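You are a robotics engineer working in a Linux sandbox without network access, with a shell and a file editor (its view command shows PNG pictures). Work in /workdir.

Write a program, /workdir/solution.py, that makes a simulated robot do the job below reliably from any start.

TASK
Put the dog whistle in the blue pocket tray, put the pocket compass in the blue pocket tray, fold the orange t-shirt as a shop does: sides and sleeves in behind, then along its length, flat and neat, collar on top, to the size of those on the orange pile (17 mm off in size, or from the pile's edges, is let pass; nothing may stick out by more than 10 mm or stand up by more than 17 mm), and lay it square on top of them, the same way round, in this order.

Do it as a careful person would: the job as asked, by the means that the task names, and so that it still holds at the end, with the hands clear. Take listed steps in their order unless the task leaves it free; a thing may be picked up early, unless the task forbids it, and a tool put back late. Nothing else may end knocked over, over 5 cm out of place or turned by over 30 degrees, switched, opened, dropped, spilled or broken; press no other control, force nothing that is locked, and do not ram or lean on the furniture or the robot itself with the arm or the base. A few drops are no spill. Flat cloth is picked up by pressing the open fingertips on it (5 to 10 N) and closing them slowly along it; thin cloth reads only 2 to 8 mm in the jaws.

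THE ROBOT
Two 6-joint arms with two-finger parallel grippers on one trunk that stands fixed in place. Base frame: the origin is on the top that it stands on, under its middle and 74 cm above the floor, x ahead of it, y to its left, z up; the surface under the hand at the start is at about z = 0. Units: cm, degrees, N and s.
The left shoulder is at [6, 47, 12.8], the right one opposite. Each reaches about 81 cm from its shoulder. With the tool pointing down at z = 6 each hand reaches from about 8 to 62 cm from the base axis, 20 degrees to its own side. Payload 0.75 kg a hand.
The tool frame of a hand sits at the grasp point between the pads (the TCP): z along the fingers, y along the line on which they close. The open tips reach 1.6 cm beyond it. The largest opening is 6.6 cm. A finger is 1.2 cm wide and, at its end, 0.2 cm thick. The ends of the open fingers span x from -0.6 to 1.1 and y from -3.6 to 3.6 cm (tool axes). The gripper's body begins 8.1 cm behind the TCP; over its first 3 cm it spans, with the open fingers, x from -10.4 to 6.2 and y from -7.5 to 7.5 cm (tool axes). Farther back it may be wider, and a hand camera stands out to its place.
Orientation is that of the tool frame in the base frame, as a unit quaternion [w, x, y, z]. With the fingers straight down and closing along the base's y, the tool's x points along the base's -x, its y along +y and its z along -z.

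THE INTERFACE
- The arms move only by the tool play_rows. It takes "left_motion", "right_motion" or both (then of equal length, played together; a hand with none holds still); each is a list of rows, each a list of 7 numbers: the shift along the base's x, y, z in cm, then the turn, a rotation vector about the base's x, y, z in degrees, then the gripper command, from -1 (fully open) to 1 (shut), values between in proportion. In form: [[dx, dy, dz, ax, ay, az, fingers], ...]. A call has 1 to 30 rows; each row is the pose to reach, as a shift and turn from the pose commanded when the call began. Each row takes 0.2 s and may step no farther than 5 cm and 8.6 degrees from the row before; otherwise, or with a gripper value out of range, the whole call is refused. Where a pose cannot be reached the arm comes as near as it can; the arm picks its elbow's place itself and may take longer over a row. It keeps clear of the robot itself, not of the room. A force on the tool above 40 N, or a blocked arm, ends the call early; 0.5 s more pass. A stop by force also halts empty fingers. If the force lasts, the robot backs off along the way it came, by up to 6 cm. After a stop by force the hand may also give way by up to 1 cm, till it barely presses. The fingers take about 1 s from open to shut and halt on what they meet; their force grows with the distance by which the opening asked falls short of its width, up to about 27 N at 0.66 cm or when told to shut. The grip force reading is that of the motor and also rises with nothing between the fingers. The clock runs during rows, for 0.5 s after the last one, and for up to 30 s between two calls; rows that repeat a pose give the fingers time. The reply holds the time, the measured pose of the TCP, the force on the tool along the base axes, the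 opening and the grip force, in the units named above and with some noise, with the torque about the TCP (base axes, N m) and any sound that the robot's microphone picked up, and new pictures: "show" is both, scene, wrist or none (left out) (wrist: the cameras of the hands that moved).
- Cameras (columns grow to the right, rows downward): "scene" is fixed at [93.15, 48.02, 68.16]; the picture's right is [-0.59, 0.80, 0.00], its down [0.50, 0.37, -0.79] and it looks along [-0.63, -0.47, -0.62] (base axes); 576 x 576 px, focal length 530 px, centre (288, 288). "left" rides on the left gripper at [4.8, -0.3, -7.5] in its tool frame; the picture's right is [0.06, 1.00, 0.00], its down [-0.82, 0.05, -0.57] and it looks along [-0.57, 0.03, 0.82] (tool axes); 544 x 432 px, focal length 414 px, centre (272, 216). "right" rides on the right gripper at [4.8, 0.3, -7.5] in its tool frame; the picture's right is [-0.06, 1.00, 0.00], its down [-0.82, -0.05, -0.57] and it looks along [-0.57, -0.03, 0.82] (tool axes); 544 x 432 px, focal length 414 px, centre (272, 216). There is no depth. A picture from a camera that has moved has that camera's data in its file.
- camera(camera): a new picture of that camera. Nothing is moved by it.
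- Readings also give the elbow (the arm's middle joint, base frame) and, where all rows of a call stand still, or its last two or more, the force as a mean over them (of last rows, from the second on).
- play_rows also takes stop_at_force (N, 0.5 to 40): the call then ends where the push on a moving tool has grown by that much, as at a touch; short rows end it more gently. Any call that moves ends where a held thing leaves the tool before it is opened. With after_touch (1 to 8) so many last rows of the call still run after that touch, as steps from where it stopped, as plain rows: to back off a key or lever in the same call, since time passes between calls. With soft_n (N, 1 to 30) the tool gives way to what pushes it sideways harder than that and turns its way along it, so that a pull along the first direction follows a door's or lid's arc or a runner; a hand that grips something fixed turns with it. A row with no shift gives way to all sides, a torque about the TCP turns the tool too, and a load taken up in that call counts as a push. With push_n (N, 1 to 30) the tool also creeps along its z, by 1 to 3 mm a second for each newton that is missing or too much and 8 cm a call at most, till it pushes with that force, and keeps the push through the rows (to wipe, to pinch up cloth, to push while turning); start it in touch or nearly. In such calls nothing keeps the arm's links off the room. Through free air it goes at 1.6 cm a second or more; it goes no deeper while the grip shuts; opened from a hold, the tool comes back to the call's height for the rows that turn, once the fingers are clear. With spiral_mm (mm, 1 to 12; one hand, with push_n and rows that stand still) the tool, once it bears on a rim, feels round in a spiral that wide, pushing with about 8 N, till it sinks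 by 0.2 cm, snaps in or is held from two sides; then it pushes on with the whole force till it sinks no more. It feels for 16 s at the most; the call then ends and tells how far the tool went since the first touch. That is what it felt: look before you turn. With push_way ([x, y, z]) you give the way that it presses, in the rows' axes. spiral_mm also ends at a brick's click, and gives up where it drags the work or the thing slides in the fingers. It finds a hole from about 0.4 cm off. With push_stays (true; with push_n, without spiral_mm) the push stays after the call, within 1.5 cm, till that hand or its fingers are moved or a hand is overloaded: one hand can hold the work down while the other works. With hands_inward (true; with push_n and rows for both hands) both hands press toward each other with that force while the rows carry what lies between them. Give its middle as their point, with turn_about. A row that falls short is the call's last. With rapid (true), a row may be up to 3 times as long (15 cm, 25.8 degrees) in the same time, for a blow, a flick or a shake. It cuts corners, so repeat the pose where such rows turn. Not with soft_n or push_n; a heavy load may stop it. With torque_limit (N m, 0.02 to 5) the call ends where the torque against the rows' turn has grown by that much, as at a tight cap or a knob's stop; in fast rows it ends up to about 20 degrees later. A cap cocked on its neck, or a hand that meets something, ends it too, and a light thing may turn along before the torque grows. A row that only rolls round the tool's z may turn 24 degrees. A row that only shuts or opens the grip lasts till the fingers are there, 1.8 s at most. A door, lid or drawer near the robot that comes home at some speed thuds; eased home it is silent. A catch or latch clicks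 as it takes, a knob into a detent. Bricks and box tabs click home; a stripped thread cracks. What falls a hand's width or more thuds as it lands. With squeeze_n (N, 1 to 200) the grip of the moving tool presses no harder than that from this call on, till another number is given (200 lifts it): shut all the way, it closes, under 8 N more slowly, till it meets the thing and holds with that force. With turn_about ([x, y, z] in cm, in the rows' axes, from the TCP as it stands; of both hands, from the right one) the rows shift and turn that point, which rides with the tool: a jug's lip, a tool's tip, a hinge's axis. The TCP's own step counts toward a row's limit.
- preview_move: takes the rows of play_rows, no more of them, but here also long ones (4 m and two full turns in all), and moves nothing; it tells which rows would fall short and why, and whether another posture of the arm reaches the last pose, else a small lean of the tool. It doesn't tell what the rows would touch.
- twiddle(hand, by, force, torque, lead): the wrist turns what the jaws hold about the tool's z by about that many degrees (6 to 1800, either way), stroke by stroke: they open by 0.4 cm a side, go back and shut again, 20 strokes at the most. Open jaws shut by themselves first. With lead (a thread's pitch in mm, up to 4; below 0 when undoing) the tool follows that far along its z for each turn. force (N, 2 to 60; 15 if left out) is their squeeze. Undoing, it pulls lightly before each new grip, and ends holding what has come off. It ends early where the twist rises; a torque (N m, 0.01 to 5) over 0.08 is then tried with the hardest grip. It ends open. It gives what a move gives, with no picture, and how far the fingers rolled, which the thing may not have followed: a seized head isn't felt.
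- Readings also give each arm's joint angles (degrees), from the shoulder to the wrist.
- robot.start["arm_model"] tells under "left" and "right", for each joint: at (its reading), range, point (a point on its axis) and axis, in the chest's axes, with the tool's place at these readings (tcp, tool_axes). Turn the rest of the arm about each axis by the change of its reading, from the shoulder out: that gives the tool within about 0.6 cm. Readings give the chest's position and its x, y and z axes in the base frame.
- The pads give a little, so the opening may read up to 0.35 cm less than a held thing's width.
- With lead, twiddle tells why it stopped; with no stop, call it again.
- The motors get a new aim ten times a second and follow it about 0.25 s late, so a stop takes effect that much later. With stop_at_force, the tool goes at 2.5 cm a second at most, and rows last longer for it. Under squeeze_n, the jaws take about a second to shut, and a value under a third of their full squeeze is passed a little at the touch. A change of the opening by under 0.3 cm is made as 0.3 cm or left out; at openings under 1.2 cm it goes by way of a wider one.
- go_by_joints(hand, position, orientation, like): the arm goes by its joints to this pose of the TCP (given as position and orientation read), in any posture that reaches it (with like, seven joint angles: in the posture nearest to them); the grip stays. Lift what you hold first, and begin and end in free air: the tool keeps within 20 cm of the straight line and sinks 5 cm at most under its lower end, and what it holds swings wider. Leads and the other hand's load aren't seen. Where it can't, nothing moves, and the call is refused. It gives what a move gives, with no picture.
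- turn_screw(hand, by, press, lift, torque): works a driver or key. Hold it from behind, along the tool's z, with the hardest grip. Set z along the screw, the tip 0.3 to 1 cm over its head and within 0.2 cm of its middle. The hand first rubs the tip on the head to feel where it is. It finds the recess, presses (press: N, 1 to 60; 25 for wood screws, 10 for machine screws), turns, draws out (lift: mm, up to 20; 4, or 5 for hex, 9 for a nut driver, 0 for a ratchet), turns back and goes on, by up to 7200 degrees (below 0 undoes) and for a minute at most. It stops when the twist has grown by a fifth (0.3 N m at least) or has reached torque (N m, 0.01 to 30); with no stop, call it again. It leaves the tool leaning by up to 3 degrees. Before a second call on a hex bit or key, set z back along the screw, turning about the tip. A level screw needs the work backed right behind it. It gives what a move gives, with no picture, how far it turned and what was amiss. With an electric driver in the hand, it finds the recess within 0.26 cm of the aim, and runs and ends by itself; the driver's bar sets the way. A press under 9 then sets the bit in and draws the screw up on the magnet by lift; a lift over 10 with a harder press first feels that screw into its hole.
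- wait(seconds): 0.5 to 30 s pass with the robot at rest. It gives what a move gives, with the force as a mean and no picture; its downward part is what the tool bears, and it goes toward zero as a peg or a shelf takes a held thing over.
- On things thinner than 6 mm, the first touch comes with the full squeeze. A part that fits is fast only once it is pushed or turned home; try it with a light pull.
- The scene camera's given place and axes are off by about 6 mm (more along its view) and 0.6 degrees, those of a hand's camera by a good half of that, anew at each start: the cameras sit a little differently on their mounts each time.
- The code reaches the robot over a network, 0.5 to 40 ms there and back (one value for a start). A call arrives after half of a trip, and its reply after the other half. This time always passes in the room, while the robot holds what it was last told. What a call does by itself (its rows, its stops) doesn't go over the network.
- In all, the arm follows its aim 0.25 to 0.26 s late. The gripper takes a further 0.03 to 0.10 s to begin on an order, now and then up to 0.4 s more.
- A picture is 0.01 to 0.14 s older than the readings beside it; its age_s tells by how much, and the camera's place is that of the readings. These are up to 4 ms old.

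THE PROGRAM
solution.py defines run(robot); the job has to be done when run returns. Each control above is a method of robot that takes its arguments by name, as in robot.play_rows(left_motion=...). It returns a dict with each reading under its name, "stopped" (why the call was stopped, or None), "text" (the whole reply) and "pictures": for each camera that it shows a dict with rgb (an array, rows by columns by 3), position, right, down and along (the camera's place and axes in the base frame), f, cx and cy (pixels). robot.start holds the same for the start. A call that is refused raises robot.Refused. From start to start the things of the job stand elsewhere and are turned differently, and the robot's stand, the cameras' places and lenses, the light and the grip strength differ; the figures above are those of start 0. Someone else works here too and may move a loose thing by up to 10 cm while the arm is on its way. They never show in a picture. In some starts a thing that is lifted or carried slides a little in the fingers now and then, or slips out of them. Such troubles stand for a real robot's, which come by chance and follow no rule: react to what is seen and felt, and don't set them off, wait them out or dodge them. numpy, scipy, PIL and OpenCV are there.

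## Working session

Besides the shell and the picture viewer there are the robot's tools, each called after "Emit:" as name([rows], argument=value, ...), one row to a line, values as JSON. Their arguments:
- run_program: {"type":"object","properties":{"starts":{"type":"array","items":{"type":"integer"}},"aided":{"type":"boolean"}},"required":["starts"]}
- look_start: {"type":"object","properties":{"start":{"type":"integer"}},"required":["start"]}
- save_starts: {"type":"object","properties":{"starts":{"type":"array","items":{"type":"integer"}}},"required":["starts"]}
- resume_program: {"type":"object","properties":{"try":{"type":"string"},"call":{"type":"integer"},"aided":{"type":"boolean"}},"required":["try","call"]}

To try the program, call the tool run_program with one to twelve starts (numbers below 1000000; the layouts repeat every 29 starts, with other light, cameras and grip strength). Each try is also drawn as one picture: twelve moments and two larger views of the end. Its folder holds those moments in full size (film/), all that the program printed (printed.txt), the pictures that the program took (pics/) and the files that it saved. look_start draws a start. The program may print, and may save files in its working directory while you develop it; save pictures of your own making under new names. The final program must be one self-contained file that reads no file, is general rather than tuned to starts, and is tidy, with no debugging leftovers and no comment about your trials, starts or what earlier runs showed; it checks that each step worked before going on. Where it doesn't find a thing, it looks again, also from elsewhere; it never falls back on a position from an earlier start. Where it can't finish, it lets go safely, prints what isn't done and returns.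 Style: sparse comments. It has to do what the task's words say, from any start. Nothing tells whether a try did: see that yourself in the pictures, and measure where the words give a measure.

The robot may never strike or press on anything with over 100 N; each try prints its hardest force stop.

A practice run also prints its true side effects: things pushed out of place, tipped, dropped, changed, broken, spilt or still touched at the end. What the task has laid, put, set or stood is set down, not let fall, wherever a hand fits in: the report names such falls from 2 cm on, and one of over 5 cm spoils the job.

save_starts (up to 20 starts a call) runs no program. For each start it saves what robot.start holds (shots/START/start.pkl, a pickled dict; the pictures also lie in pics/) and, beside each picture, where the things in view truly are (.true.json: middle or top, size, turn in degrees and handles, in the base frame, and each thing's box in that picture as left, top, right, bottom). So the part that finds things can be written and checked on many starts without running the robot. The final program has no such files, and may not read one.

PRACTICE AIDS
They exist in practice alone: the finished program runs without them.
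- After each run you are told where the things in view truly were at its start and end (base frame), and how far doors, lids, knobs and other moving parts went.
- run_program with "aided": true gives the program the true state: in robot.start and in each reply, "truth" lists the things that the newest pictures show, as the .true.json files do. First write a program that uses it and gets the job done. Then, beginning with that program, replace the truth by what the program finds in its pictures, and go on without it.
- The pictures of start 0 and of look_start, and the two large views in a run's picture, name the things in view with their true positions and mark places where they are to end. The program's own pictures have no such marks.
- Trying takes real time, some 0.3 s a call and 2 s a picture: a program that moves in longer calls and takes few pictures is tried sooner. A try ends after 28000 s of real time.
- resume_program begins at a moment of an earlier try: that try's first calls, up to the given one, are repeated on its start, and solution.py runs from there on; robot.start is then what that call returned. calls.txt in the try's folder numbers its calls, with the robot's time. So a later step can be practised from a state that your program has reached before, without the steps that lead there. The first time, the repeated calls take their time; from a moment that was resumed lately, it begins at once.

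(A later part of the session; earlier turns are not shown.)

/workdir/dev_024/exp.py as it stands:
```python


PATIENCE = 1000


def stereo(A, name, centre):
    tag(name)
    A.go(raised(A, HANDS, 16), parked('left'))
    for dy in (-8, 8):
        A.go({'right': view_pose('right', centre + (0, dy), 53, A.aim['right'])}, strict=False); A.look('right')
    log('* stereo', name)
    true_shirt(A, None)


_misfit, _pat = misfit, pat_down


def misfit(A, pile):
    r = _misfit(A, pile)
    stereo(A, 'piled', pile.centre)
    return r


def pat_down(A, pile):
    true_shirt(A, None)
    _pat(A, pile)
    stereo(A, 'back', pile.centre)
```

```bash
cd /workdir; cat dev/cloth.py dev/shirt.py
```

```text
TIPS = 1.6


@dataclass(frozen=True)
class Grip:
    """A pinch at the cloth's edge: one fingertip stands `depth` inside the edge, the other on the table."""
    edge: np.ndarray
    inward: np.ndarray
    depth: float = 2.8
    skew: float = 60.0
    z: float = 0.0
    press: float = 6.0
    thickness: float = 0.05

    def held(self):
        return self.edge + self.depth * self.inward

    def closing(self, pose):
        """The way along which the fingers close, pointing into the cloth."""
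        way = left_of(along(pose.yaw))
        return way * np.sign(way @ self.inward)

    def askew(self, pose, way):
        return wrap(heading(self.closing(pose)) - heading(way), 180)


def tips_of(pose):
    return pose.p + TIPS * pose.axes()[:, 2]


def posed(tips, yaw, lean, gap=0.0):
    pose = Pose(tips, yaw, vec(*lean), gap)
    return pose.to(tips - TIPS * pose.axes()[:, 2])


def clear_of_each_other(choices):
    """From each hand's (cost, pose, shift) the cheapest poses that leave room between the arms, or None."""
    ranked = [sorted(found, key=lambda f: f[0])[:50] for found in choices.values()]
    for choice in sorted(product(*ranked), key=lambda c: sum(f[0] for f in c)):
        poses = {h: f[1] for h, f in zip(choices, choice)}
        if len(poses) == 1 or (room(poses) > 2 and room({h: q.to(q.p + shift) for h, (_, q, shift) in zip(choices, choice)}) > 1.5
                               and room({h: above(h, q, 9) for h, q in poses.items()}) > 2):
            return poses
    return None


def in_the_way(pose, obstacles):
    """How much nearer than it should the hand comes to things on the table, given as boxes with their heights."""
    fingers = [(x, side * (pose.gap / 2 + out), z) for side in (1, -1) for x, out, z in ((0, 0.3, 1.6), (-1, 1.6, -2), (1, 1.6, -2), (0, 3, -5))]
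    points = pose.p + np.vstack([fingers, BODY]) @ pose.axes().T
    return max((np.minimum(height + 1 - points[:, 2], 0.7 - box.outside(points[:, :2])).max() for box, height in obstacles), default=0)


def effort(arms, hand, pose, shift):
    """Zero where the hand can easily go from the pose by `shift`."""
    for q in (pose, pose.to(pose.p + shift)):
        if strain(hand, q) > 2:
            return np.inf
    return max(0, *(max(strain(hand, q), 3 * in_the_way(q, arms.obstacles.values())) for q in (pose, pose.to(pose.p + shift))))


def pinch_choices(arms, hand, grip, then, flip):
    b, gap = bearing(hand, grip.edge), grip.depth + 1.0
    for skew, half_turn in product(np.arange(-grip.skew, grip.skew + 1, 10), (90, 270)):
        closing = along(heading(grip.inward) + skew)
        yaw = b + wrap(heading(closing) + half_turn - b)
        askew = 0 if flip is None else wrap(heading(closing) - heading(flip), 180)
        awkward = (skew / (25 if flip is None else 50)) ** 2 + (askew / 35) ** 2 + 0.004 * abs(yaw - b)
        awkward += 0.2 * max(0, abs(yaw - b) - 135, abs(yaw + then - 2 * askew - b) - 135)
        for lean in range(-30, 49, 6) if abs(askew) < 62 or grip.skew < 20 else ():
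            pose = posed(at(grip.held() - gap / 2 * closing, grip.z + 0.01 * abs(lean)), yaw, lean * along(yaw), gap)
            cost = effort(arms, hand, pose, at(gap / 2 * closing, 0))
            if cost <= 2:
                yield cost + awkward + (lean / 25) ** 2, pose, at(gap / 2 * closing, 0)


def pinch_poses(arms, grips, then=0.0, flip=None, goals=None):
    """Poses with both fingertips on the table, from which the cloth can be turned by `then` and flipped along `flip`."""
    swings = {h: wrap(bearing(h, goals[h]) - bearing(h, g.edge)) if goals else 0 for h, g in grips.items()}
    return clear_of_each_other({h: list(pinch_choices(arms, h, g, then - swings[h], flip)) for h, g in grips.items()})


def come_down(arms, poses):
    idle = [h for h in HANDS if h not in poses and arms.aim[h].gap > 0]
    arms.go(raised(arms, [*poses, *idle], 14), parked(*idle, *(h for h in poses if len(poses) > 1 and arms.aim[h].p[2] > 33)) or {},
            {h: above(h, q, 9) for h, q in poses.items()}, {**{h: q.up(2.8) for h, q in poses.items()}, "pace": 3.5})
    arms.settle(poses, 0.35, (1, 1, 0))


def pinch(arms, grips, poses):
    """Presses the open fingertips down and closes the outer one up to the one that stands on the cloth."""
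    if poses is None:
        raise OutOfReach("the cloth is out of reach")
    come_down(arms, poses)
    press = max(grip.press for grip in grips.values())
    shut = {h: q.to(q.p + at(0.4 * q.gap * grips[h].closing(q), 0)).but(gap=0) for h, q in poses.items()}
    arms.move({h: q.up(0.1) for h, q in poses.items()}, {**poses, "rows": int(press) - 3},
              {h: poses[h].blend(q, 0.3).but(gap=0) for h, q in shut.items()}, {**shut, "rows": 2}, shut, push_n=press, push_way=[0, 0, -1])
    if any(arms.gap(h) < grip.thickness for h, grip in grips.items()):
        raise Mishap("a hand has too little cloth in it")


def check_hold(arms, hands):
    if min(arms.gap(h) for h in hands) < 0.05:
        raise Mishap("a hand has no cloth in it")


def tipped(hand, tips, yaw, lean=(0.0, 0.0), gap=0.0):
    """The pose that has the fingertips at a point; the hand leans as far as it must to keep clear and to reach."""
    pose = posed(tips, yaw, lean, gap)
    for k, post in enumerate((vec(0, 0), SHOULDER[hand][:2])):
        for _ in range(16):
            if cramp(hand, pose)[k] > 0:
                pose = posed(tips, yaw, pose.lean + 3 * unit(post - tips[:2]), gap)
    return posed(tips, yaw, eased(hand, pose).lean, gap)


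def guided(arms, tracks, turns=None, leans=None, lead=0):
    """Legs that take the fingertips along their tracks; past the first `lead` points the hands turn and take on the leans."""
    def pose(hand, tips, t):
        now = arms.aim[hand]
        return tipped(hand, tips, now.yaw + t * (turns or {}).get(hand, 0), (1 - t) * now.lean + t * (leans or {}).get(hand, vec(0, 0)))
    count = len(next(iter(tracks.values())))
    return [roomy({h: pose(h, track[i], max(0, i + 1 - lead) / (count - lead)) for h, track in tracks.items()}) for i in range(count)]


def roomy(poses):
    """Leans two hands away from each other about their fingertips till there is room between them."""
    for _ in range(12):
        if len(poses) < 2 or room(poses) > 2:
            break
        poses = {h: posed(tips_of(q), q.yaw, q.lean + 3 * unit((poses[other(h)].p - q.p)[:2]), q.gap) for h, q in poses.items()}
    return poses


def abreast(middles, across, span):
    """Tracks for both hands, `span` apart on either side of a middle track."""
    across = np.broadcast_to(across, (len(middles), 2))
    return {h: [p + at(side * span / 2 * a, 0) for p, a in zip(middles, across)] for h, side in zip(HANDS, (1, -1))}


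def release_choices(arms, hand, tips, yaw, inward, most):
    for tilt, side in product(range(most, -31, -10), range(-48, 49, 6)):
        pose = posed(tips, yaw, tilt * inward + side * left_of(inward))
        cost = effort(arms, hand, pose, at(-2 * inward, 0.5))
        if cost <= 2:
            yield cost + (most - tilt) / 12 + (side / 25) ** 2, pose, at(-2 * inward, 0.5)


def release_poses(arms, ends, yaws, inwards, most=35):
    """Poses that point the fingers toward the cloth as far as can be, so that what they hold falls flat."""
    return clear_of_each_other({h: list(release_choices(arms, h, ends[h], yaws[h], inwards[h], most)) for h in ends})


def let_go(arms, ways, stroke=2.5, gap=1.8):
    """Opens each hand a little while it strokes on along its way, and lifts it."""
    def leg(on, up):
        return {h: tipped(h, tips_of(arms.aim[h]) + at(on * way, up), arms.aim[h].yaw, arms.aim[h].lean, gap) for h, way in ways.items()}
    arms.move(leg(0, 0), {**leg(stroke, 0.6), "rows": 2}, leg(stroke, 9), strict=False)


def hoist(arms, middle, across, span, leans=None, twists=None):
    """Lifts the cloth between the hands till it hangs below `middle`, with the line between them along `across`."""
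    left, right = (tips_of(arms.aim[h]) for h in HANDS)
    start, turn = (left + right) / 2, wrap(heading(across) - heading(left - right))
    steps = np.linspace(0, 1, 6)[1:]
    middles = [at(start + t * (middle - start), start[2] + t ** 0.7 * (middle - start)[2]) for t in steps]
    widths = [(1 - t) * norm(left - right) / span + t for t in steps]
    tracks = abreast(middles, [w * along(heading(left - right) + t * turn) for t, w in zip(steps, widths)], span)
    arms.move(*guided(arms, tracks, {h: turn + (twists or {}).get(h, 0) for h in HANDS}, leans), pace=4.4)
    check_hold(arms, HANDS)


ARC = ((1, 1), (0.83, 0.9), (0.64, 0.75), (0.42, 0.55), (0.22, 0.35), (0.08, 0.16), (0, 0))
TAUT = ((1, 1), (1, 0.78), (0.8, 0.62), (0.55, 0.42), (0.3, 0.25), (0.1, 0.1), (0, 0))


def sweep(end, way, height, travel, shape=ARC):
    """Points of a track that comes down to `end` from `height` above it and `travel` before it."""
    return [end + at(-back * travel * way, up * height) for back, up in shape]


def give_up_hold(arms, spot=(28, 16)):
    """Lowers whatever cloth is held to a free spot and lets it go."""
    held = [h for h in HANDS if arms.aim[h].gap == 0 and arms.gap(h) > 0.05 and arms.aim[h].p[2] > 6]
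    for h in HANDS:
        if h not in held:
            gap = max(4, arms.aim[h].gap)
            arms.move({h: arms.aim[h].but(gap=gap), "rows": 2}, {h: raised(arms, [h], 14)[h].but(gap=gap)}, strict=False)
            arms.go(parked(h), strict=False)
    if held:
        tips = {h: tips_of(arms.aim[h]) for h in held}
        shift = spot - np.mean(list(tips.values()), 0)[:2]
        arms.move(*guided(arms, {h: [at(p[:2] + shift, z) for z in (p[2], 2.5)] for h, p in tips.items()}), strict=False)
        let_go(arms, {h: vec(0, 0) for h in held})

# Half the flat shirt as (across, down from the collar's tips), from the neck round to the middle of the hem.
HALF = np.array([(0, 1.3), (3, 1.0), (5.4, 0), (14, 4.9), (25.2, 12.5), (19.5, 20.4), (16, 19.1), (15.75, 43), (0, 43)])
CUFF, HEM = HALF[4], HALF[7]
PILE = vec(22.9, 18.9)
PILE_TOP = 4.2


def resampled(polygon, step=0.5):
    """Evenly spaced points on a closed line, with their outward normals and the corner each lies past."""
    ring = np.vstack([polygon, polygon[:1]])
    run = np.r_[0, np.cumsum(np.linalg.norm(np.diff(ring, axis=0), axis=1))]
    at_run = np.arange(0, run[-1], step)
    points = np.stack([np.interp(at_run, run, ring[:, k]) for k in range(2)], 1)
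    way = np.roll(points, -2, 0) - np.roll(points, 2, 0)
    way *= np.sign(cv2.contourArea(np.float32(points), True)) / (np.linalg.norm(way, axis=1, keepdims=True) + 1e-9)
    return points, way[:, ::-1] * (1, -1), np.searchsorted(run, at_run, "right") - 1


WHOLE = resampled(np.vstack([HALF, HALF[-2:0:-1] * (-1, 1)]))[:2]


def silhouette(shot, box, height):
    """The pixels that an upright box covers, with a margin."""
    ring = replace(box, size=box.size + 1.6).ring()
    mask = np.zeros(shot.grey.shape, np.uint8)
    if box.size.all():
        pixels = np.vstack([shot.cam.pixel(ring, z) for z in (0, height)])
        cv2.fillConvexPoly(mask, cv2.convexHull(np.int32(np.clip(pixels, -5000, 5000))), 1)
    return mask > 0


class Sheet:
    """The loose shirt as it lies: its cells, and the points and normals of its outline where that is in view."""

    def __init__(self, shots, pile, front, z=0.4):
        points, normals = [np.zeros((0, 2))], [np.zeros((0, 2))]
        votes = seen = ink = 0
        for shot in shots:
            cloth, hidden = shot.cloth(), shot.hidden() | silhouette(shot, pile, PILE_TOP)
            votes, seen = votes + shot.cam.plan(cloth & ~hidden, z), seen + shot.cam.plan(~hidden, z)
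            ink = np.maximum(ink, shot.cam.plan(shot.printed() & grown(cloth, -4) & ~hidden, z))
            for ring in cv2.findContours(cloth.astype(np.uint8), cv2.RETR_EXTERNAL, cv2.CHAIN_APPROX_NONE)[0]:
                if len(ring) > 40:
                    ring = ring[:, 0]
                    p, n, source = resampled(shot.cam.ground(ndimage.gaussian_filter1d(ring.astype(float), 1.5, 0, mode="wrap"), z))
                    keep = ~grown(hidden, 3)[ring[source, 1], ring[source, 0]] & (np.abs(p) < (front - 0.5, 70)).all(1)
                    points.append(p[keep])
                    normals.append(n[keep])
        self.points, self.normals, self.ink, self.front = np.vstack(points), np.vstack(normals), GRID[ink > 0.5], front
        found = pieces((votes > 0.55 * np.maximum(seen, 1)) & (GRID[..., 0] < front + 2), 300)
        self.cells = sum((cells for cells in found if cells.sum() > 0.15 * found[0].sum()), np.zeros(GRID.shape[:2], bool))
        unseen = (seen < 0.5) & (GRID[..., 0] < front) & (pile.outside(GRID) > 2)
        self.gaps = np.vstack([GRID[grown(self.cells, 3) & unseen], vec(-99, 0)])
        self.area = self.cells.sum() * CELL ** 2

    def outline(self, scale):
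        """Points round the cloth, with the arms that reach `scale` cm along the outline from each and its normals."""
        ring = max(cv2.findContours(self.cells.T.astype(np.uint8), cv2.RETR_EXTERNAL, cv2.CHAIN_APPROX_NONE)[0], key=len)
        points, normals, _ = resampled(CORNER + CELL * ndimage.gaussian_filter1d(ring[:, 0].astype(float), 1.5, 0, mode="wrap"))
        return points, [np.roll(points, k * int(2 * scale), 0) - points for k in (1, -1)], normals

    def corners(self):
        """The outline's corners, each as its tip, the way into the cloth and its angle."""
        points, (a, b), normals = self.outline(3.5)
        opening = np.degrees(np.arccos(np.clip((a * b).sum(1) / (np.linalg.norm(a, axis=1) * np.linalg.norm(b, axis=1) + 1e-9), -1, 1)))
        opening[((a + b) * normals).sum(1) > 0] = 180
        sharp = np.flatnonzero((opening == ndimage.minimum_filter1d(opening, 11, mode="wrap")) & (opening < 130))
        return [(points[k], unit(a[k] + b[k]), opening[k]) for k in sharp if np.linalg.norm(self.gaps - points[k], axis=1).min() > 1.5]

    def corner(self, near, inward, within):
        """The corner that best fits a place and a way into the cloth, if there is one."""
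        fitting = [c for c in self.corners() if norm(c[0] - near) < within and c[1] @ inward > 0.3]
        return min(fitting, key=lambda c: norm(c[0] - near) / within + c[2] / 120 - c[1] @ inward, default=None)

    def lobes(self):
        """What sticks out between two notches of the outline, the narrowest first: its tip and the way into it."""
        points, (a, b), normals = self.outline(2)
        hollow = ((a + b) * normals).sum(1)
        notches = np.flatnonzero((hollow == ndimage.maximum_filter1d(hollow, 9, mode="wrap")) & (hollow > 0.85))
        found = []
        for first, last in zip(notches, np.roll(notches, -1)):
            arc = np.roll(points, -first, 0)[:(last - first - 1) % len(points) + 2]
            height = np.abs((arc - arc[0]) @ left_of(unit(arc[-1] - arc[0])))
            if height.max() > 1.5:
                tip = arc[height.argmax()]
                found.append((len(arc), tip, unit((arc[0] + arc[-1]) / 2 - tip)))
        return [f[1:] for f in sorted(found, key=lambda f: f[0])]


@dataclass(frozen=True)
class Lie:
    """Where the flat pattern lies: the middle between the collar's tips, and the heading down the shirt."""
    top: np.ndarray
    turn: float

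    def axes(self):
        return np.array([along(self.turn - 90), along(self.turn)])

    def place(self, uv):
        return self.top + np.asarray(uv) @ self.axes()

    def local(self, points):
        return (points - self.top) @ self.axes().T

    def paired(self, sheet, within, pattern=WHOLE):
        tree = cKDTree(np.c_[self.local(sheet.points), 1.5 * within * sheet.normals @ self.axes().T])
        distance, index = tree.query(np.c_[pattern[0], 1.5 * within * pattern[1]])
        return distance < within + 0.2, index

    def refined(self, sheet, pattern=WHOLE):
        lie = self
        for within in (2.5, 2.0, 1.5, 1.0, 1.0, 0.7):
            hit, index = lie.paired(sheet, within, pattern)
            arm, normal = pattern[0][hit] @ lie.axes(), pattern[1][hit] @ lie.axes()
            slope = np.c_[normal, np.radians(arm[:, 0] * normal[:, 1] - arm[:, 1] * normal[:, 0])]
            off = ((sheet.points[index[hit]] - lie.top - arm) * normal).sum(1)
            step = np.linalg.solve(slope.T @ slope + 0.5 * np.eye(3), slope.T @ off)
            lie = Lie(lie.top + step[:2], lie.turn + step[2])
        return lie


def best_lie(sheet, pattern=WHOLE):
    """The place of the pattern that explains most of the outline."""
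    guesses = []
    for turn in range(0, 360, 5):
        axes = Lie(vec(0, 0), turn).axes()
        i, j = np.nonzero(sheet.normals[::2] @ (pattern[1][::2] @ axes).T > 0.96)
        votes = blur(np.histogram2d(*(sheet.points[::2][i] - pattern[0][::2][j] @ axes).T, 160, [(-50, 110), (-60, 100)])[0], 0.8)
        guesses.append((votes.max(), turn, np.unravel_index(votes.argmax(), votes.shape) + vec(-49.5, -59.5)))
    lies = [Lie(top, turn).refined(sheet, pattern) for _, turn, top in sorted(guesses, key=lambda g: -g[0])[:14]]
    return max(lies, key=lambda lie: matched(lie, sheet, pattern))


def part(near, radius):
    keep = np.linalg.norm(WHOLE[0] - near, axis=1) < radius
    return WHOLE[0][keep], WHOLE[1][keep]


def matched(lie, sheet, pattern=WHOLE, within=0.8, least=0.6):
    """The share of the pattern's outline, as far as it is on the table, that is found in the pictures."""
    on_table = lie.place(pattern[0])[:, 0] < sheet.front - 1
    return float((lie.paired(sheet, within, pattern)[0] & on_table).sum() / max(on_table.sum(), least * len(on_table)))
```

```bash
cd /workdir; cat dev/core.py dev/arms.py
```

```text
from dataclasses import dataclass, replace
from itertools import permutations, product

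import cv2
import numpy as np
from scipy import ndimage, optimize
from scipy.spatial import cKDTree
from scipy.spatial.transform import Rotation as Rot

HANDS = ("left", "right")
SHOULDER = {"left": np.array([6.0, 47.0, 12.8]), "right": np.array([6.0, -47.0, 12.8])}
UP = np.array([0.0, 0.0, 1.0])
OPEN = 6.6


def vec(*v):
    return np.array(v, float)


def norm(v):
    return float(np.linalg.norm(v))


def unit(v):
    return np.asarray(v, float) / (norm(v) + 1e-12)


def cross(a, b):
    return vec(a[1] * b[2] - a[2] * b[1], a[2] * b[0] - a[0] * b[2], a[0] * b[1] - a[1] * b[0])


def angle(y, x):
    return float(np.degrees(np.arctan2(y, x)))


def heading(v):
    return angle(v[1], v[0])


def turned(rotvec):
    return cv2.Rodrigues(np.radians(np.asarray(rotvec, float)))[0]


def turn_of(matrix):
    return np.degrees(cv2.Rodrigues(matrix)[0].ravel())


def along(deg):
    return vec(np.cos(np.radians(deg)), np.sin(np.radians(deg)))


def left_of(v):
    return vec(-v[1], v[0])


def wrap(a, period=360.0):
    return (a + period / 2) % period - period / 2


def at(p, z):
    return vec(p[0], p[1], z)


def bearing(hand, p):
    return heading(np.asarray(p)[:2] - SHOULDER[hand][:2])


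@dataclass(frozen=True)
class Pose:
    """Fingers down with the camera facing `yaw`, then the tips leant by the vector `lean` (degrees)."""
    p: np.ndarray
    yaw: float
    lean: np.ndarray
    gap: float

    def axes(self):
        return turned((self.lean[1], -self.lean[0], 0)) @ turned((0, 0, self.yaw)) * (-1, 1, -1)

    def but(self, **changes):
        return replace(self, **changes)

    def to(self, p, z=None):
        return replace(self, p=np.asarray(p, float) if z is None else at(p, z))

    def up(self, dz):
        return self.to(self.p + dz * UP)

    def blend(self, other, t):
        return Pose(*(a + (b - a) * t for a, b in zip((self.p, self.yaw, self.lean, self.gap),
                                                      (other.p, other.yaw, other.lean, other.gap))))


def apart(a, b):
    return max(norm(b.p - a.p), 0.55 * np.hypot(b.yaw - a.yaw, norm(b.lean - a.lean)))


def pose_from(hand, p, axes, gap):
    z = axes[:, 2]
    lean = unit(z[:2]) * angle(norm(z[:2]), -z[2])
    yaw = heading(turned((-lean[1], lean[0], 0)) @ -axes[:, 0])
    pose = Pose(np.asarray(p, float), yaw, lean, gap)
    return pose.but(yaw=yaw + 360 * round(joints(hand, pose)[5] / 360))


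def skeleton(hand, p, z):
    """Elbow, wrist, the shoulder's and elbow's axis, the forearm's direction and the wrist's hinge."""
    w = p - 20.0 * z - SHOULDER[hand]
    d, out = norm(w), unit(at(w, 0))
    upper = np.arctan2(w @ out, w[2]) - np.arccos(np.clip((d * d + 36.4) / (61.2 * d), -1, 1))
    elbow = 30.6 * (np.sin(upper) * out + np.cos(upper) * UP)
    fore = unit(w - elbow)
    return elbow, w, vec(-out[1], out[0], 0), fore, unit(cross(fore, z))


def joints(hand, pose):
    """Shoulder-to-wrist distance and the five joint angles after the waist."""
    _, y, z = pose.axes().T
    elbow, w, side, fore, hinge = skeleton(hand, pose.p, z)
    out = cross(side, UP)
    shoulder, wound = angle(elbow @ out, elbow[2]) - 11.2, heading(w) - pose.yaw
    return (norm(w), shoulder, angle(fore @ out, fore[2]) - shoulder, angle(cross(side, hinge) @ fore, side @ hinge),
            angle(norm(cross(fore, z)), fore @ z), wound + wrap(angle(cross(hinge, y) @ z, hinge @ y) - wound))


def posture(hand, pose):
    return vec(bearing(hand, pose.p - 20 * pose.axes()[:, 2]), *joints(hand, pose)[1:])


def bent(hand, p, axes, offsets):
    """Turn the six joints on by `offsets` from the posture that has the tool at p; gives the turn and the new p."""
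    elbow, wrist, side, fore, hinge = skeleton(hand, p, axes[:, 2])
    total, p = np.eye(3), p - SHOULDER[hand]
    for axis, pivot, by in zip((axes[:, 2], hinge, fore, side, side, UP), (wrist, wrist, wrist, elbow, 0, 0), offsets[::-1]):
        step = turned(axis * by)
        total, p = step @ total, pivot + step @ (p - pivot)
    return total, p + SHOULDER[hand]


BALLS = np.array([(0, 0, -3), (-7, 0, -12), (0, -4, -11), (0, 4, -11), (4, 0, -9), (-2, 0, -16)])
RADII = np.r_[4, 4.5, 4.5, 4.5, 3.5, 5, [4] * 10]
BODY = np.array([(-10.4, 0, -8.1), (6.2, 0, -8.1), *product((-2, 2), (-7.5, 7.5), [-8.1])])


def bulk(hand, pose):
    """The centres of balls that cover the hand and the arm."""
    axes = pose.axes()
    elbow, wrist = skeleton(hand, pose.p, axes[:, 2])[:2]
    arm = np.vstack([wrist + np.outer(np.arange(6) / 5, elbow - wrist), np.outer(np.arange(4) / 3, elbow)])
    return np.vstack([pose.p + BALLS @ axes.T, SHOULDER[hand] + arm])


def cramp(hand, pose):
    """How much nearer than it should the hand comes to the trunk, and to its own arm's base."""
    palm = pose.p - 8 * pose.axes()[:, 2]
    return (RADII + 3.5 - np.hypot(*bulk(hand, pose).T[:2])).max(), min(19.8 - norm((palm - SHOULDER[hand])[:2]), 27 - palm[2])


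def strain(hand, pose):
    """Zero or less where the arm takes the pose with some room to spare."""
    d, shoulder, elbow, twist, bend, roll = joints(hand, pose)
    axes = pose.axes()
    overhang = norm((pose.p - 20 * axes[:, 2] - SHOULDER[hand])[:2])
    lowest = pose.p[2] + (BODY @ axes[2]).min()
    return max(4 * max(cramp(hand, pose)), 4 * (d - 58.5), shoulder - 64, -95 - shoulder, elbow - 160, abs(twist) - 85,
               bend - 116, 12 - bend, abs(roll) - 164, 4 * (9 - overhang), 4 * (1.2 - lowest))


def room(poses):
    """The clearance between the two arms."""
    a, b = (bulk(h, poses[h]) for h in HANDS)
    return (np.linalg.norm(a[:, None] - b, axis=-1) - RADII[:, None] - RADII).min()


def eased(hand, pose, most=80.0):
    """The pose with the least further lean, outward or inward, that the arm can take."""
    if strain(hand, pose) <= 0:
        return pose
    out = along(bearing(hand, pose.p))
    best = (np.inf, pose)
    for extra in sorted(np.arange(-40, most, 2.0), key=abs):
        tried = pose.but(lean=pose.lean + extra * out)
        s = strain(hand, tried)
        if s <= 0:
            return tried
        best = min(best, (s, tried), key=lambda b: b[0])
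    return best[1]


def unwound(hand, pose):
    roll = joints(hand, pose)[5]
    return pose.but(yaw=pose.yaw + roll - np.clip(roll, -165, 165))


def facing(hand, p, yaw=None, gap=OPEN, lean=(0.0, 0.0), period=360.0):
    b = bearing(hand, p)
    return eased(hand, Pose(np.asarray(p, float), b if yaw is None else b + wrap(yaw - b, period), vec(*lean), gap))


LENS = vec(4.8, 0, -7.5)
SIGHT = unit(vec(-0.53, 0, 0.85))


def view_pose(hand, target, distance, near, slants=(0, 10, 20, 30), sides=(-40, 0, 40)):
    """A pose from which the hand's camera looks at target, as steeply and as close to `near` as can be."""
    best = (np.inf, None)
    b = bearing(hand, target)
    for slant in slants:
        for side in (0,) if slant == 0 else sides:
            ray = at(np.sin(np.radians(slant)) * along(b + side), -np.cos(np.radians(slant)))
            base = turned(unit(cross(SIGHT, ray)) * angle(norm(cross(SIGHT, ray)), SIGHT @ ray))
            for spin in range(0, 360, 15):
                axes = turned(spin * ray) @ base
                pose = pose_from(hand, at(target, 0) - distance * ray - axes @ LENS, axes, OPEN)
                cost = 20 * max(0, strain(hand, pose)) + slant + 0.05 * abs(pose.yaw - near.yaw) + 0.2 * abs(joints(hand, pose)[3])
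                best = min(best, (cost, pose), key=lambda c: c[0])
    return best[1]


def tool_reading(reply, hand):
    w, x, y, z = reply[hand + "_orientation"]
    return vec(*reply[hand + "_position"]), Rot.from_quat([x, y, z, w]).as_matrix()

class Unfinished(Exception):
    """The job can't be carried on."""


class Mishap(Exception):
    """A step has gone wrong and can be tried again."""


class OutOfReach(Mishap):
    """A step was not begun, as the arms can't do it that way."""


class Arms:
    """Takes true poses and makes up for joint offsets, friction and sag."""
    FRICTION = vec(0.2, 0.8, 0.45, 0, 0, 0)
    SAG = vec(0, 1.5, 0, 0, 0, 0)

    def __init__(self, robot):
        self.robot, self.last, self.settled = robot, robot.start, True
        self.cal, self.obstacles = Calibration(), {}
        self.way = {h: np.zeros(6) for h in HANDS}
        self.trim = {h: np.zeros(3) for h in HANDS}
        self.aim = {h: self.read(h, min(OPEN, self.gap(h))) for h in HANDS}
        self.sent = {h: self.order(h, self.aim[h]) for h in HANDS}

    def clock(self):
        return self.last["clock"]

    def gap(self, hand):
        return self.last[hand + "_grip_width"]

    def read(self, hand, gap=0.0):
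        p, axes = tool_reading(self.last, hand)
        turn, p = bent(hand, p, axes, self.cal.offsets(hand))
        return pose_from(hand, p, turn @ axes, gap)

    def order(self, hand, pose):
        axes = pose.axes()
        turn, p = bent(hand, pose.p, axes, self.FRICTION * self.way[hand] - self.SAG - self.cal.offsets(hand))
        return p + self.trim[hand], turn @ axes

    def calibrate(self, shots):
        before = {h: self.read(h) for h in HANDS}
        self.cal.fit(shots)
        for h, old in before.items():
            new = self.read(h, self.aim[h].gap)
            self.aim[h] = new.to(new.p + self.aim[h].p - old.p)
        for shot in shots:
            shot.cam = self.cal.camera(shot)

    def path(self, legs, pace):
        hands = [h for h in HANDS if any(h in leg for leg in legs)]
        now, rows = {h: self.aim[h] for h in hands}, []
        for leg in legs:
            goal = {h: leg.get(h, now[h]) for h in hands}
            n = max(leg.get("rows", 1), *(int(np.ceil(apart(now[h], goal[h]) / leg.get("pace", pace))) for h in hands))
            between = [{h: now[h].blend(goal[h], i / n) for h in hands} for i in range(1, n)]
            rows += [{h: unwound(h, eased(h, unwound(h, q))) if strain(h, q) > 2 else q for h, q in row.items()} for row in between] + [goal]
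            now = goal
        return rows

    def orders(self, poses, most):
        """Commands for the poses, with more put in wherever a step would be too long."""
        was, sent, rows = dict(self.aim), dict(self.sent), []
        for row in poses:
            for h, q in row.items():
                self.way[h] = np.clip(self.way[h] + posture(h, q) - posture(h, was[h]), -1, 1)
            new = {h: self.order(h, q) for h, q in row.items()}
            steps = {h: (new[h][0] - sent[h][0], turn_of(new[h][1] @ sent[h][1].T)) for h in row}
            n = 1 + int(max(max(norm(shift) / 4.95, norm(turn) / 8.5) for shift, turn in steps.values()) / most)
            rows += [{h: (sent[h][0] + shift * i / n, turned(turn * i / n) @ sent[h][1], row[h].gap)
                      for h, (shift, turn) in steps.items()} for i in range(1, n + 1)]
            was, sent = row, new
        return rows

    def play(self, rows, options):
        motions = {h + "_motion": [[*map(float, p - self.sent[h][0]), *map(float, turn_of(axes @ self.sent[h][1].T)),
                                    float(np.clip(1 - 2 * gap / OPEN, -1, 1))] for p, axes, gap in (row[h] for row in rows)]
                   for h in rows[0]}
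        try:
            self.last, self.settled = self.robot.play_rows(**motions, **options), False
        except self.robot.Refused as refusal:
            self.aim = {h: self.read(h, self.aim[h].gap) for h in HANDS}
            raise Mishap(f"a move was refused ({refusal})")
        self.sent.update({h: order[:2] for h, order in rows[-1].items()})
        return not (self.last["stopped"] or "out of reach" in self.last["text"])

    def move(self, *legs, pace=4.0, strict=True, **options):
        """Each leg maps hands to poses and may set its own "pace" (cm a row) or least number of "rows"."""
        poses = self.path(legs, pace)
        if min(room({**self.aim, **row}) for row in poses) < min(0.5, room(self.aim) - 0.5):
            raise Mishap("the arms would meet")
        rapid = max(leg.get("pace", pace) for leg in legs) > 5
        rows = self.orders(poses, 3 if rapid else 1)
        if rapid:
            options["rapid"] = True
        done = all(self.play(rows[i:i + 30], options) for i in range(0, len(rows), 30))
        for h, pose in poses[-1].items():
            now = self.read(h, pose.gap)
            self.aim[h] = pose if done else now
            if self.last["stopped"]:
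                self.sent[h], self.trim[h] = tool_reading(self.last, h), np.zeros(3)
            elif "push_n" in options:
                self.aim[h] = self.aim[h].to(now.p)
                p, axes = self.order(h, self.aim[h])
                self.sent[h] = p + 0.6 * axes[:, 2], axes
            elif not done:
                self.sent[h] = self.order(h, now)
            elif pose.p[2] > 4.5:
                self.trim[h] += np.clip(0.4 * (pose.p - now.p), -0.5, 0.5)
        if strict and not done and max(apart(self.aim[h], q) for h, q in poses[-1].items()) > 2.5:
            raise Mishap("an arm was stopped")

    def settle(self, hands, within=0.3, axes=(1, 1, 1)):
        for _ in range(3):
            off = {h: (self.aim[h].p - self.read(h).p) * axes for h in hands}
            if max(map(norm, off.values())) < within:
                return
            for h in hands:
                self.trim[h] += np.clip(off[h], -1.2, 1.2)
            self.play(self.orders([{h: self.aim[h] for h in hands}], 1), {})

    def go(self, *legs, strict=True):
        self.move(*legs, pace=9.0, strict=strict)

    def look(self, name):
        if not self.settled:
            self.last, self.settled = self.robot.wait(seconds=0.5), True
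        shot = Shot(name, {**self.last, **self.robot.camera(camera=name)})
        shot.cam = self.cal.camera(shot)
        return shot
```

```bash
cd /workdir; cat dev/flat.py dev/exp.py dev/dev.py
```

```text
PATIENCE = 1500


@dataclass(frozen=True)
class Site:
    pile: Box
    tray: Box
    front: float

    def left_of_things(self):
        """The least y at which cloth lies clear of the pile and the tray."""
        return max(box.ring()[:, 1].max() for box in (self.pile, self.tray))

    def bench(self):
        """Where the shirt lies while it is folded."""
        return Lie(vec(np.clip(self.front + 4.5, 55, 56.3), np.clip(self.left_of_things() + 10.1, -1, 2)), 180)

    def spread(self):
        """The place nearest to the bench where the whole shirt lies clear of the pile and the tray."""
        lies = [Lie(vec(self.bench().top[0], y), 180) for y in np.arange(3, 15.5, 0.5)]
        return next((lie for lie in lies if min(box.outside(lie.place(WHOLE[0])).min() for box in (self.pile, self.tray)) > 2), lies[-1])


def look_over(arms, site, centre, distance=64, z=0.4):
    """The loose shirt, seen from above by both hands and again wherever a finger or the picture's edge cuts it off."""
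    shots = []
    for hand in ("left", "right", "left", "right"):
        hand = hand if centre[1] < 20 else "left"
        arms.go(raised(arms, HANDS, 12), {**parked(other(hand)), hand: view_pose(hand, centre, distance, arms.aim[hand])}, strict=False)
        shots.append(arms.look(hand))
        sheet = Sheet(shots, site.pile, site.front, z)
        if sheet.area < 100:
            centre, distance = vec(32, 55 - 25 * len(shots)), 64
        elif len(sheet.gaps) > 1:
            centre, distance = np.median(sheet.gaps, 0), min(distance, 50)
        elif len(shots) > 1 or centre[1] >= 20:
            break
    if sheet.area < 100:
        raise Unfinished("the t-shirt is not to be seen")
    return sheet


def lay_crosswise(arms, site, span):
    """Hangs the shirt up between the hands and lays it down trailing, toward the trunk."""
    right = vec(np.clip(site.front - 31.5, 16.5, 19), max(site.left_of_things() + 4, -13))
    clear = SHOULDER["left"][0] + np.sqrt(max(0, 19 ** 2 - (SHOULDER["left"][1] - right[1] - span - 1.5) ** 2))
    across = unit(vec(max(0, min(clear, site.front - 30) - right[0]), span))
    track = sweep(at(right + span / 2 * across, 1), vec(-1, 0), 35, 36)
    hoist(arms, track[0], vec(0, 1), span)
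    acrosses = [unit(vec(0, 1) + t * (across - (0, 1))) for t in np.linspace(0, 1, len(track))]
    arms.move(*guided(arms, abreast(track[1:], acrosses[1:], span)), pace=4.4)
    check_hold(arms, HANDS)
    let_go(arms, {"left": vec(0, 1), "right": vec(0, -1)})


def take(arms, grips, then=0.0, flip=None):
    poses = pinch_poses(arms, grips, then, flip) or pinch_poses(arms, grips, then)
    pinch(arms, grips, poses)
    return poses


def shake_out(arms, site, grip):
    """Trails the shirt from one end, takes the far tip as well and lays it down stretched between the two."""
    take(arms, {"left": grip})
    goal = vec(min(34, site.front - 20), 52, 2.5)
    track = sweep(goal, vec(0, 1), 51, 56)
    start = tips_of(arms.aim["left"])
    arms.move(*guided(arms, {"left": [at(0.7 * start + 0.3 * track[0], 30), *track]}), pace=4.4)
    bundle = Sheet([survey(arms, "right", vec(goal[0], 14), 56)], site.pile, site.front)
    check_hold(arms, ["left"])
    tips = bundle.corners() if bundle.area > 50 else []
    if not tips:
        raise Mishap("the far tip is not to be seen")
    tip, inward, _ = max(tips, key=lambda c: norm(c[0] - goal[:2]) + 0.35 * c[0][0] - c[2] / 25)
    take(arms, {"right": Grip(tip, inward)})
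    lay_crosswise(arms, site, min(45, norm(tip - goal[:2]) + 4))


def fetch(arms, sheet):
    """The right hand brings cloth that the left one can't reach to the middle of the table."""
    points, _, normals = sheet.outline(1)
    for k in np.argsort(np.linalg.norm(points - (36, -10), axis=1))[::8]:
        grips = {"right": Grip(points[k], -normals[k])}
        if pinch_poses(arms, grips):
            take(arms, grips)
            arms.move(raised(arms, ["right"], 35))
            return give_up_hold(arms)
    raise Unfinished("the t-shirt is out of reach")


def hem_of(sheet, lie, side):
    across, down = lie.axes() * [[side], [1]]
    return sheet.corner(lie.place(HEM * (side, 1)), -unit(across + down), 6)


def flat_hem(sheet):
    """The pattern's place and the hem's two corners, if the lower body lies flat."""
    pattern, found = part(vec(0, HEM[1]), 19), [(0.73, None)]
    for a, b in permutations(sheet.corners(), 2):
        down = left_of(unit(a[0] - b[0]))
        if 26 < norm(a[0] - b[0]) < 35 and (a[1] + b[1]) @ down < 0:
            lie = Lie((a[0] + b[0]) / 2 - HEM[1] * down, heading(down)).refined(sheet, pattern)
            found.append((matched(lie, sheet, pattern, 1.1, 0.4), (lie, a, b)))
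    return max(found, key=lambda f: f[0])[1]


def free_shoulders(sheet):
    """The pattern's place and the two cuffs, if the outline runs from one to the other by way of the collar."""
    points, corners = sheet.outline(1)[0], [c for c in sheet.corners() if c[2] < 115]
    for a, b in zip(corners, corners[1:] + corners[:1]):
        first, last = (np.linalg.norm(points - c[0], axis=1).argmin() for c in (a, b))
        arc, down = np.roll(points, -first, 0)[:(last - first) % len(points) + 1], left_of(unit(a[0] - b[0]))
        bulge = max((arc - a[0]) @ down, key=abs)
        if sheet.area > 600 and 42 < norm(a[0] - b[0]) < 50.5 and 47 < len(arc) / 2 < 60 and 6.5 < abs(bulge) < 15:
            lie = Lie((a[0] + b[0]) / 2 + bulge * down, heading(-bulge * down))
            return (lie, a, b) if bulge < 0 else (lie, b, a)
    return None


def face_up(sheet, lie):
    return (np.abs(lie.local(sheet.ink) - (0, 17)) < (9, 11)).all(1).sum() * CELL ** 2 > 6


def turn_needed(grips):
    return wrap(90 - heading(grips["left"].edge - grips["right"].edge))


def two_handed(arms, corners):
    """Grips for two corners, the left hand taking the one that lies nearer to it; None if they are out of reach."""
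    corners = sorted(corners, key=lambda c: norm(c[0] - SHOULDER["left"][:2]) - norm(c[0] - SHOULDER["right"][:2]))
    grips = {h: Grip(*c[:2]) for h, c in zip(HANDS, corners)}
    return grips if pinch_poses(arms, grips, turn_needed(grips)) else None


def wrong_way_up(sheet, lie):
    """True if the shirt would end face up when laid down from the hands that are nearest."""
    return face_up(sheet, lie) and abs(wrap(lie.turn)) > 100


def lay_by_cuffs(arms, site, grips):
    take(arms, grips, turn_needed(grips))
    lay_crosswise(arms, site, 45)


def lay_by_hem(arms, goal, grips):
    """Lifts the shirt by its hem and lays it down with the hem by the trunk."""
    line = grips["left"].held() - grips["right"].held()
    poses = take(arms, grips, turn_needed(grips), left_of(line))
    twists = {h: np.clip(-grips[h].askew(q, left_of(line)), -62, 62) for h, q in poses.items()}
    end, span = at(goal.place((0, 41.7)), 0.8), norm(line) + 1.2
    hoist(arms, end + (43.5, 0, 45.2), vec(0, 1), span, twists=twists)
    tracks = abreast([end + (43.5, 0, 41.7), *sweep(end, vec(-1, 0), 37.5, 42)], vec(0, 1), span)
    inwards = {h: along(twists[h]) for h in HANDS}
    ends = release_poses(arms, {h: t[-1] for h, t in tracks.items()}, {h: arms.aim[h].yaw + twists[h] for h in HANDS}, inwards)
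    arms.move(*guided(arms, tracks, twists, ends and {h: q.lean for h, q in ends.items()}), pace=4.8)
    check_hold(arms, HANDS)
    let_go(arms, {h: -way for h, way in inwards.items()}, 2.0)


def centred(sheet, lie, hem):
    """The lie whose middle runs from the middle of the collar, where that shows clearly, to a point of the hem."""
    collar = part(vec(0, 0), 9)
    best = max((Lie(lie.place((u, 0)), lie.turn).refined(sheet, collar) for u in (-2, 0, 2)), key=lambda fit: matched(fit, sheet, collar, 0.5))
    top = lie.place((lie.local(best.top)[0], 0)) if matched(best, sheet, collar, 0.5) >= 0.6 else lie.top
    return Lie(top, heading(hem - top))


def as_spread(sheet, site):
    """The shirt's place, if it lies flat and face down with its hem by the trunk."""
    lie = best_lie(sheet)
    across = lie.local(GRID[sheet.cells])[:, 0]
    good = abs(wrap(lie.turn - 180)) < 15 and matched(lie, sheet) > 0.6 and min(-across.min(), across.max()) > 17
    hems = [hem_of(sheet, lie, side) for side in (1, -1)]
    return centred(sheet, lie, (hems[0][0] + hems[1][0]) / 2) if good and not face_up(sheet, lie) and all(hems) else None


def cuffs_in_view(sheet):
    """Corners of sleeves that lie flat; first the one by which the left hand brings the shirt face down."""
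    lie = best_lie(sheet)
    sides = (-1, 1) if face_up(sheet, lie) else (1, -1)
    cuffs = [sheet.corner(lie.place(CUFF * (side, 1)), -side * lie.axes()[0], 8) for side in sides]
    return [c for c in cuffs if c] if matched(lie, sheet) > 0.4 and sheet.area > 700 else []


def left_grips(arms, ends):
    return [grip for grip in (Grip(*end[:2], 3.2) for end in ends) if pinch_poses(arms, {"left": grip})]


def loose_ends(arms, sheet):
    """Grips by which the left hand can take the shirt up, the most promising first."""
    likely = sheet.lobes() if sheet.area < 420 else cuffs_in_view(sheet)
    return left_grips(arms, likely + sorted(sheet.corners(), key=lambda c: -c[0][1]))


def next_lay(arms, site, sheet, done, shaken):
    """The name of the step that brings the shirt nearest to lying spread, and that step with its arguments."""
    hem, shoulders = flat_hem(sheet), free_shoulders(sheet)
    if hem and done[-3:] != ["hem"] * 3 and (grips := two_handed(arms, hem[1:])):
        if not wrong_way_up(sheet, hem[0]):
            return "hem", lay_by_hem, site.spread(), grips
        if grips["right"].edge[1] < -6:
            return "hem", lay_by_hem, Lie(vec(site.bench().top[0], 14), 180), grips
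    elif shoulders and done[-2:] != ["cuffs"] * 2:
        if not wrong_way_up(sheet, shoulders[0]) and (grips := two_handed(arms, shoulders[1:])):
            return "cuffs", lay_by_cuffs, site, grips
    if ends := loose_ends(arms, sheet):
        repeats = shaken[-3:] if done[-2:] == ["shake"] * 2 else []
        end = min(ends, key=lambda grip: sum(norm(grip.edge - p) < 4 for p in repeats))
        shaken.append(end.edge)
        return "shake", shake_out, site, end
    return "fetch", fetch, sheet


def flatten(arms, site, sheet):
    """Lays the shirt down anew till it is spread out for folding."""
    done, shaken = [], []
    while arms.clock() < PATIENCE:
        name, step, *arguments = next_lay(arms, site, sheet, done, shaken)
        done.append(name)
        try:
            step(arms, *arguments)
        except Mishap:
            give_up_hold(arms)
        sheet = look_over(arms, site, vec(32, 10))
        if lie := as_spread(sheet, site):
            return sheet, lie
    raise Unfinished("the t-shirt could not be spread out")


PATIENCE = 560


def stereo(A, name, centre):
    tag(name)
    A.go(raised(A, HANDS, 16), parked('left'))
    for dy in (-8, 8):
        A.go({'right': view_pose('right', centre + (0, dy), 53, A.aim['right'])}, strict=False); A.look('right')
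    log('* stereo', name)
    true_shirt(A, None)


_misfit, _pat = misfit, pat_down


def misfit(A, pile):
    r = _misfit(A, pile)
    stereo(A, 'piled', pile.centre)
    return r


def pat_down(A, pile):
    true_shirt(A, None)
    _pat(A, pile)
    stereo(A, 'back', pile.centre)


FILM, _whole, _lay = [False], Arms.move, lay_on_pile


def filmed(self, *legs, **options):
    if FILM[0] and len(legs) > 3 and "push_n" not in options and all(q.gap < 1 for leg in legs for h, q in leg.items() if h in HANDS):
        for leg in legs:
            _whole(self, leg, **options)
            self.look("scene")
    else:
        _whole(self, *legs, **options)


def lay_on_pile(*a):
    FILM[0] = START in (29, 37, 39)
    try:
        _lay(*a)
    finally:
        FILM[0] = False


Arms.move = filmed


import os, time, pickle, re, traceback
LOG = open("log.txt", "w") if os.path.exists("printed.txt") else None
START = int(re.findall(r"start(\d+)", os.getcwd())[-1]) if "start" in os.getcwd() else -1
T0 = time.time()
np.set_printoptions(precision=1, suppress=True, legacy='1.25')
_move, _settle, _look = Arms.move, Arms.settle, Arms.look
NSHOT, TAG, ARMS = [0], [""], []


def log(*a):
    print(*a, file=LOG, flush=True)


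def tag(t):
    TAG[0] = t


def state(A, hands, what):
    L = A.last
    log(f" t={L['clock']} r={time.time()-T0:.0f} {what} " + " | ".join(
        f"{h[0]} p={A.read(h).p} e={A.read(h).p - A.aim[h].p} tr={A.trim[h]} F={vec(*L[h + '_force']).round()} w={A.gap(h)}" for h in hands))
    if L["stopped"]: log("   STOP", L["stopped"][:200])
    for l in L["text"].split("\n"):
        if "out of reach" in l or "sound" in l: log("   ", l[:220])


def move(self, *legs, **options):
    try:
        _move(self, *legs, **options)
    finally:
        state(self, [h for h in HANDS if any(h in l for l in legs)], "push" if "push_n" in options else "move")


def settle(self, hands, *a, **k):
    t = self.last["clock"]
    _settle(self, hands, *a, **k)
    if self.last["clock"] != t: state(self, hands, "settle")


class Spy:
    def __init__(self, robot):
        self._r = robot

    def __getattr__(self, k):
        return getattr(self._r, k)

    def camera(self, camera):
        self.reply = self._r.camera(camera=camera)
        return self.reply


def look(self, name):
    shot = _look(self, name)
    r = {**self.last, **self.robot.reply}
    self.truth = r.get("truth")
    pickle.dump(dict(cam=name, state={k: v for k, v in r.items() if k not in ("pictures", "arm_model", "truth")}, pic=r["pictures"][name],
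                     truth=self.truth, tag=TAG[0], errors=self.cal.errors), open(f"shot{NSHOT[0]:03d}.pkl", "wb"))
    pickle.dump({k: getattr(self, k) for k in ("way", "trim", "sent")} | dict(errors=self.cal.errors, aim={h: vars(q) for h, q in self.aim.items()}), open(f"arms{NSHOT[0]:03d}.pkl", "wb"))
    log(f"   shot {NSHOT[0]} {name} {TAG[0]} t={r['clock']}")
    NSHOT[0] += 1
    return shot


Arms.move, Arms.settle, Arms.look = move, settle, look


def brief(v):
    if isinstance(v, Sheet): return f"Sheet(area {v.area:.0f} ink {len(v.ink)/16:.0f})"
    if isinstance(v, Box): return f"Box({v.centre} {heading(v.axis):.0f} {v.size})"
    if isinstance(v, Lie): return f"Lie({v.top} {v.turn:.0f})"
    if isinstance(v, Grip): return f"Grip({v.edge})"
    if isinstance(v, Site): return ""
    if isinstance(v, (tuple, list)): return "(" + " ".join(map(brief, v[:4])) + ")"
    if isinstance(v, dict): return "{" + " ".join(map(brief, v.values())) + "}"
    if isinstance(v, np.ndarray): return str(v) if v.size < 5 else ""
    if isinstance(v, float): return f"{v:.1f}"
    return str(v) if isinstance(v, (str, int, bool, type(None))) else ""


COUNT = {}


def traced(name, label=None, after=None):
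    f = globals()[name]

    def g(*a, **k):
        if label:
            COUNT[label] = COUNT.get(label, 0) + 1
            tag(f"{label}{COUNT[label]}")
        t = ARMS[0].last["clock"] if ARMS else 0
        try:
            r = f(*a, **k)
        except (Mishap, Unfinished) as e:
            log(f"* t={t} {name}", *filter(None, map(brief, a)), "FAILED", e)
            raise
        log(f"* t={t} {name}", *filter(None, map(brief, a)), "->", brief(r))
        if after: after(r, *a)
        return r
    globals()[name] = g


def true_shirt(A, cam="scene"):
    if cam: A.look(cam)
    for t in A.truth or []:
        if t["name"] == "orange t-shirt": log("   shirt", {k: t.get(k) for k in ("centre", "size", "yaw", "own_corners", "neck", "lies_open", "top_z")})
        if t["name"].startswith("folded"): log("   pile", t["centre"], t["yaw"])


def after_look(sheet, A, *a):
    lie = best_lie(sheet)
    log("*    lie", brief(lie), "match %.2f" % matched(lie, sheet), "hem %.2f" % matched(lie, sheet, part(vec(0, 43), 20)), brief(box_round(GRID[sheet.cells])))
    if A.truth: true_shirt(A, None)


for name, label in dict(first_look="cal", find_pile="findpile", stow="stow", shake_out="shake", lay_by_cuffs="cuffs", lay_by_hem="hem", fetch="fetch",
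                        fold_right="right", fold_left="left", fold_length="length", bring_pile="bring", lay_on_pile="lay", take_off="off").items():
    traced(name, label)
for name in "see_tray pick_up set_down bring_nearer in_tray as_spread as_half as_strip as_packet right_edge see_pile slide_pile misfit take_home pat_down give_up_hold".split():
    traced(name)
traced("look_over", None, after_look)
_run, _init = run, Arms.__init__


def init(self, robot):
    _init(self, robot)
    ARMS[:] = [self]


Arms.__init__ = init


def run(robot):
    try:
        _run(Spy(robot))
    except Exception:
        log(traceback.format_exc())
        print("EXC", traceback.format_exc().splitlines()[-1][:100])
```

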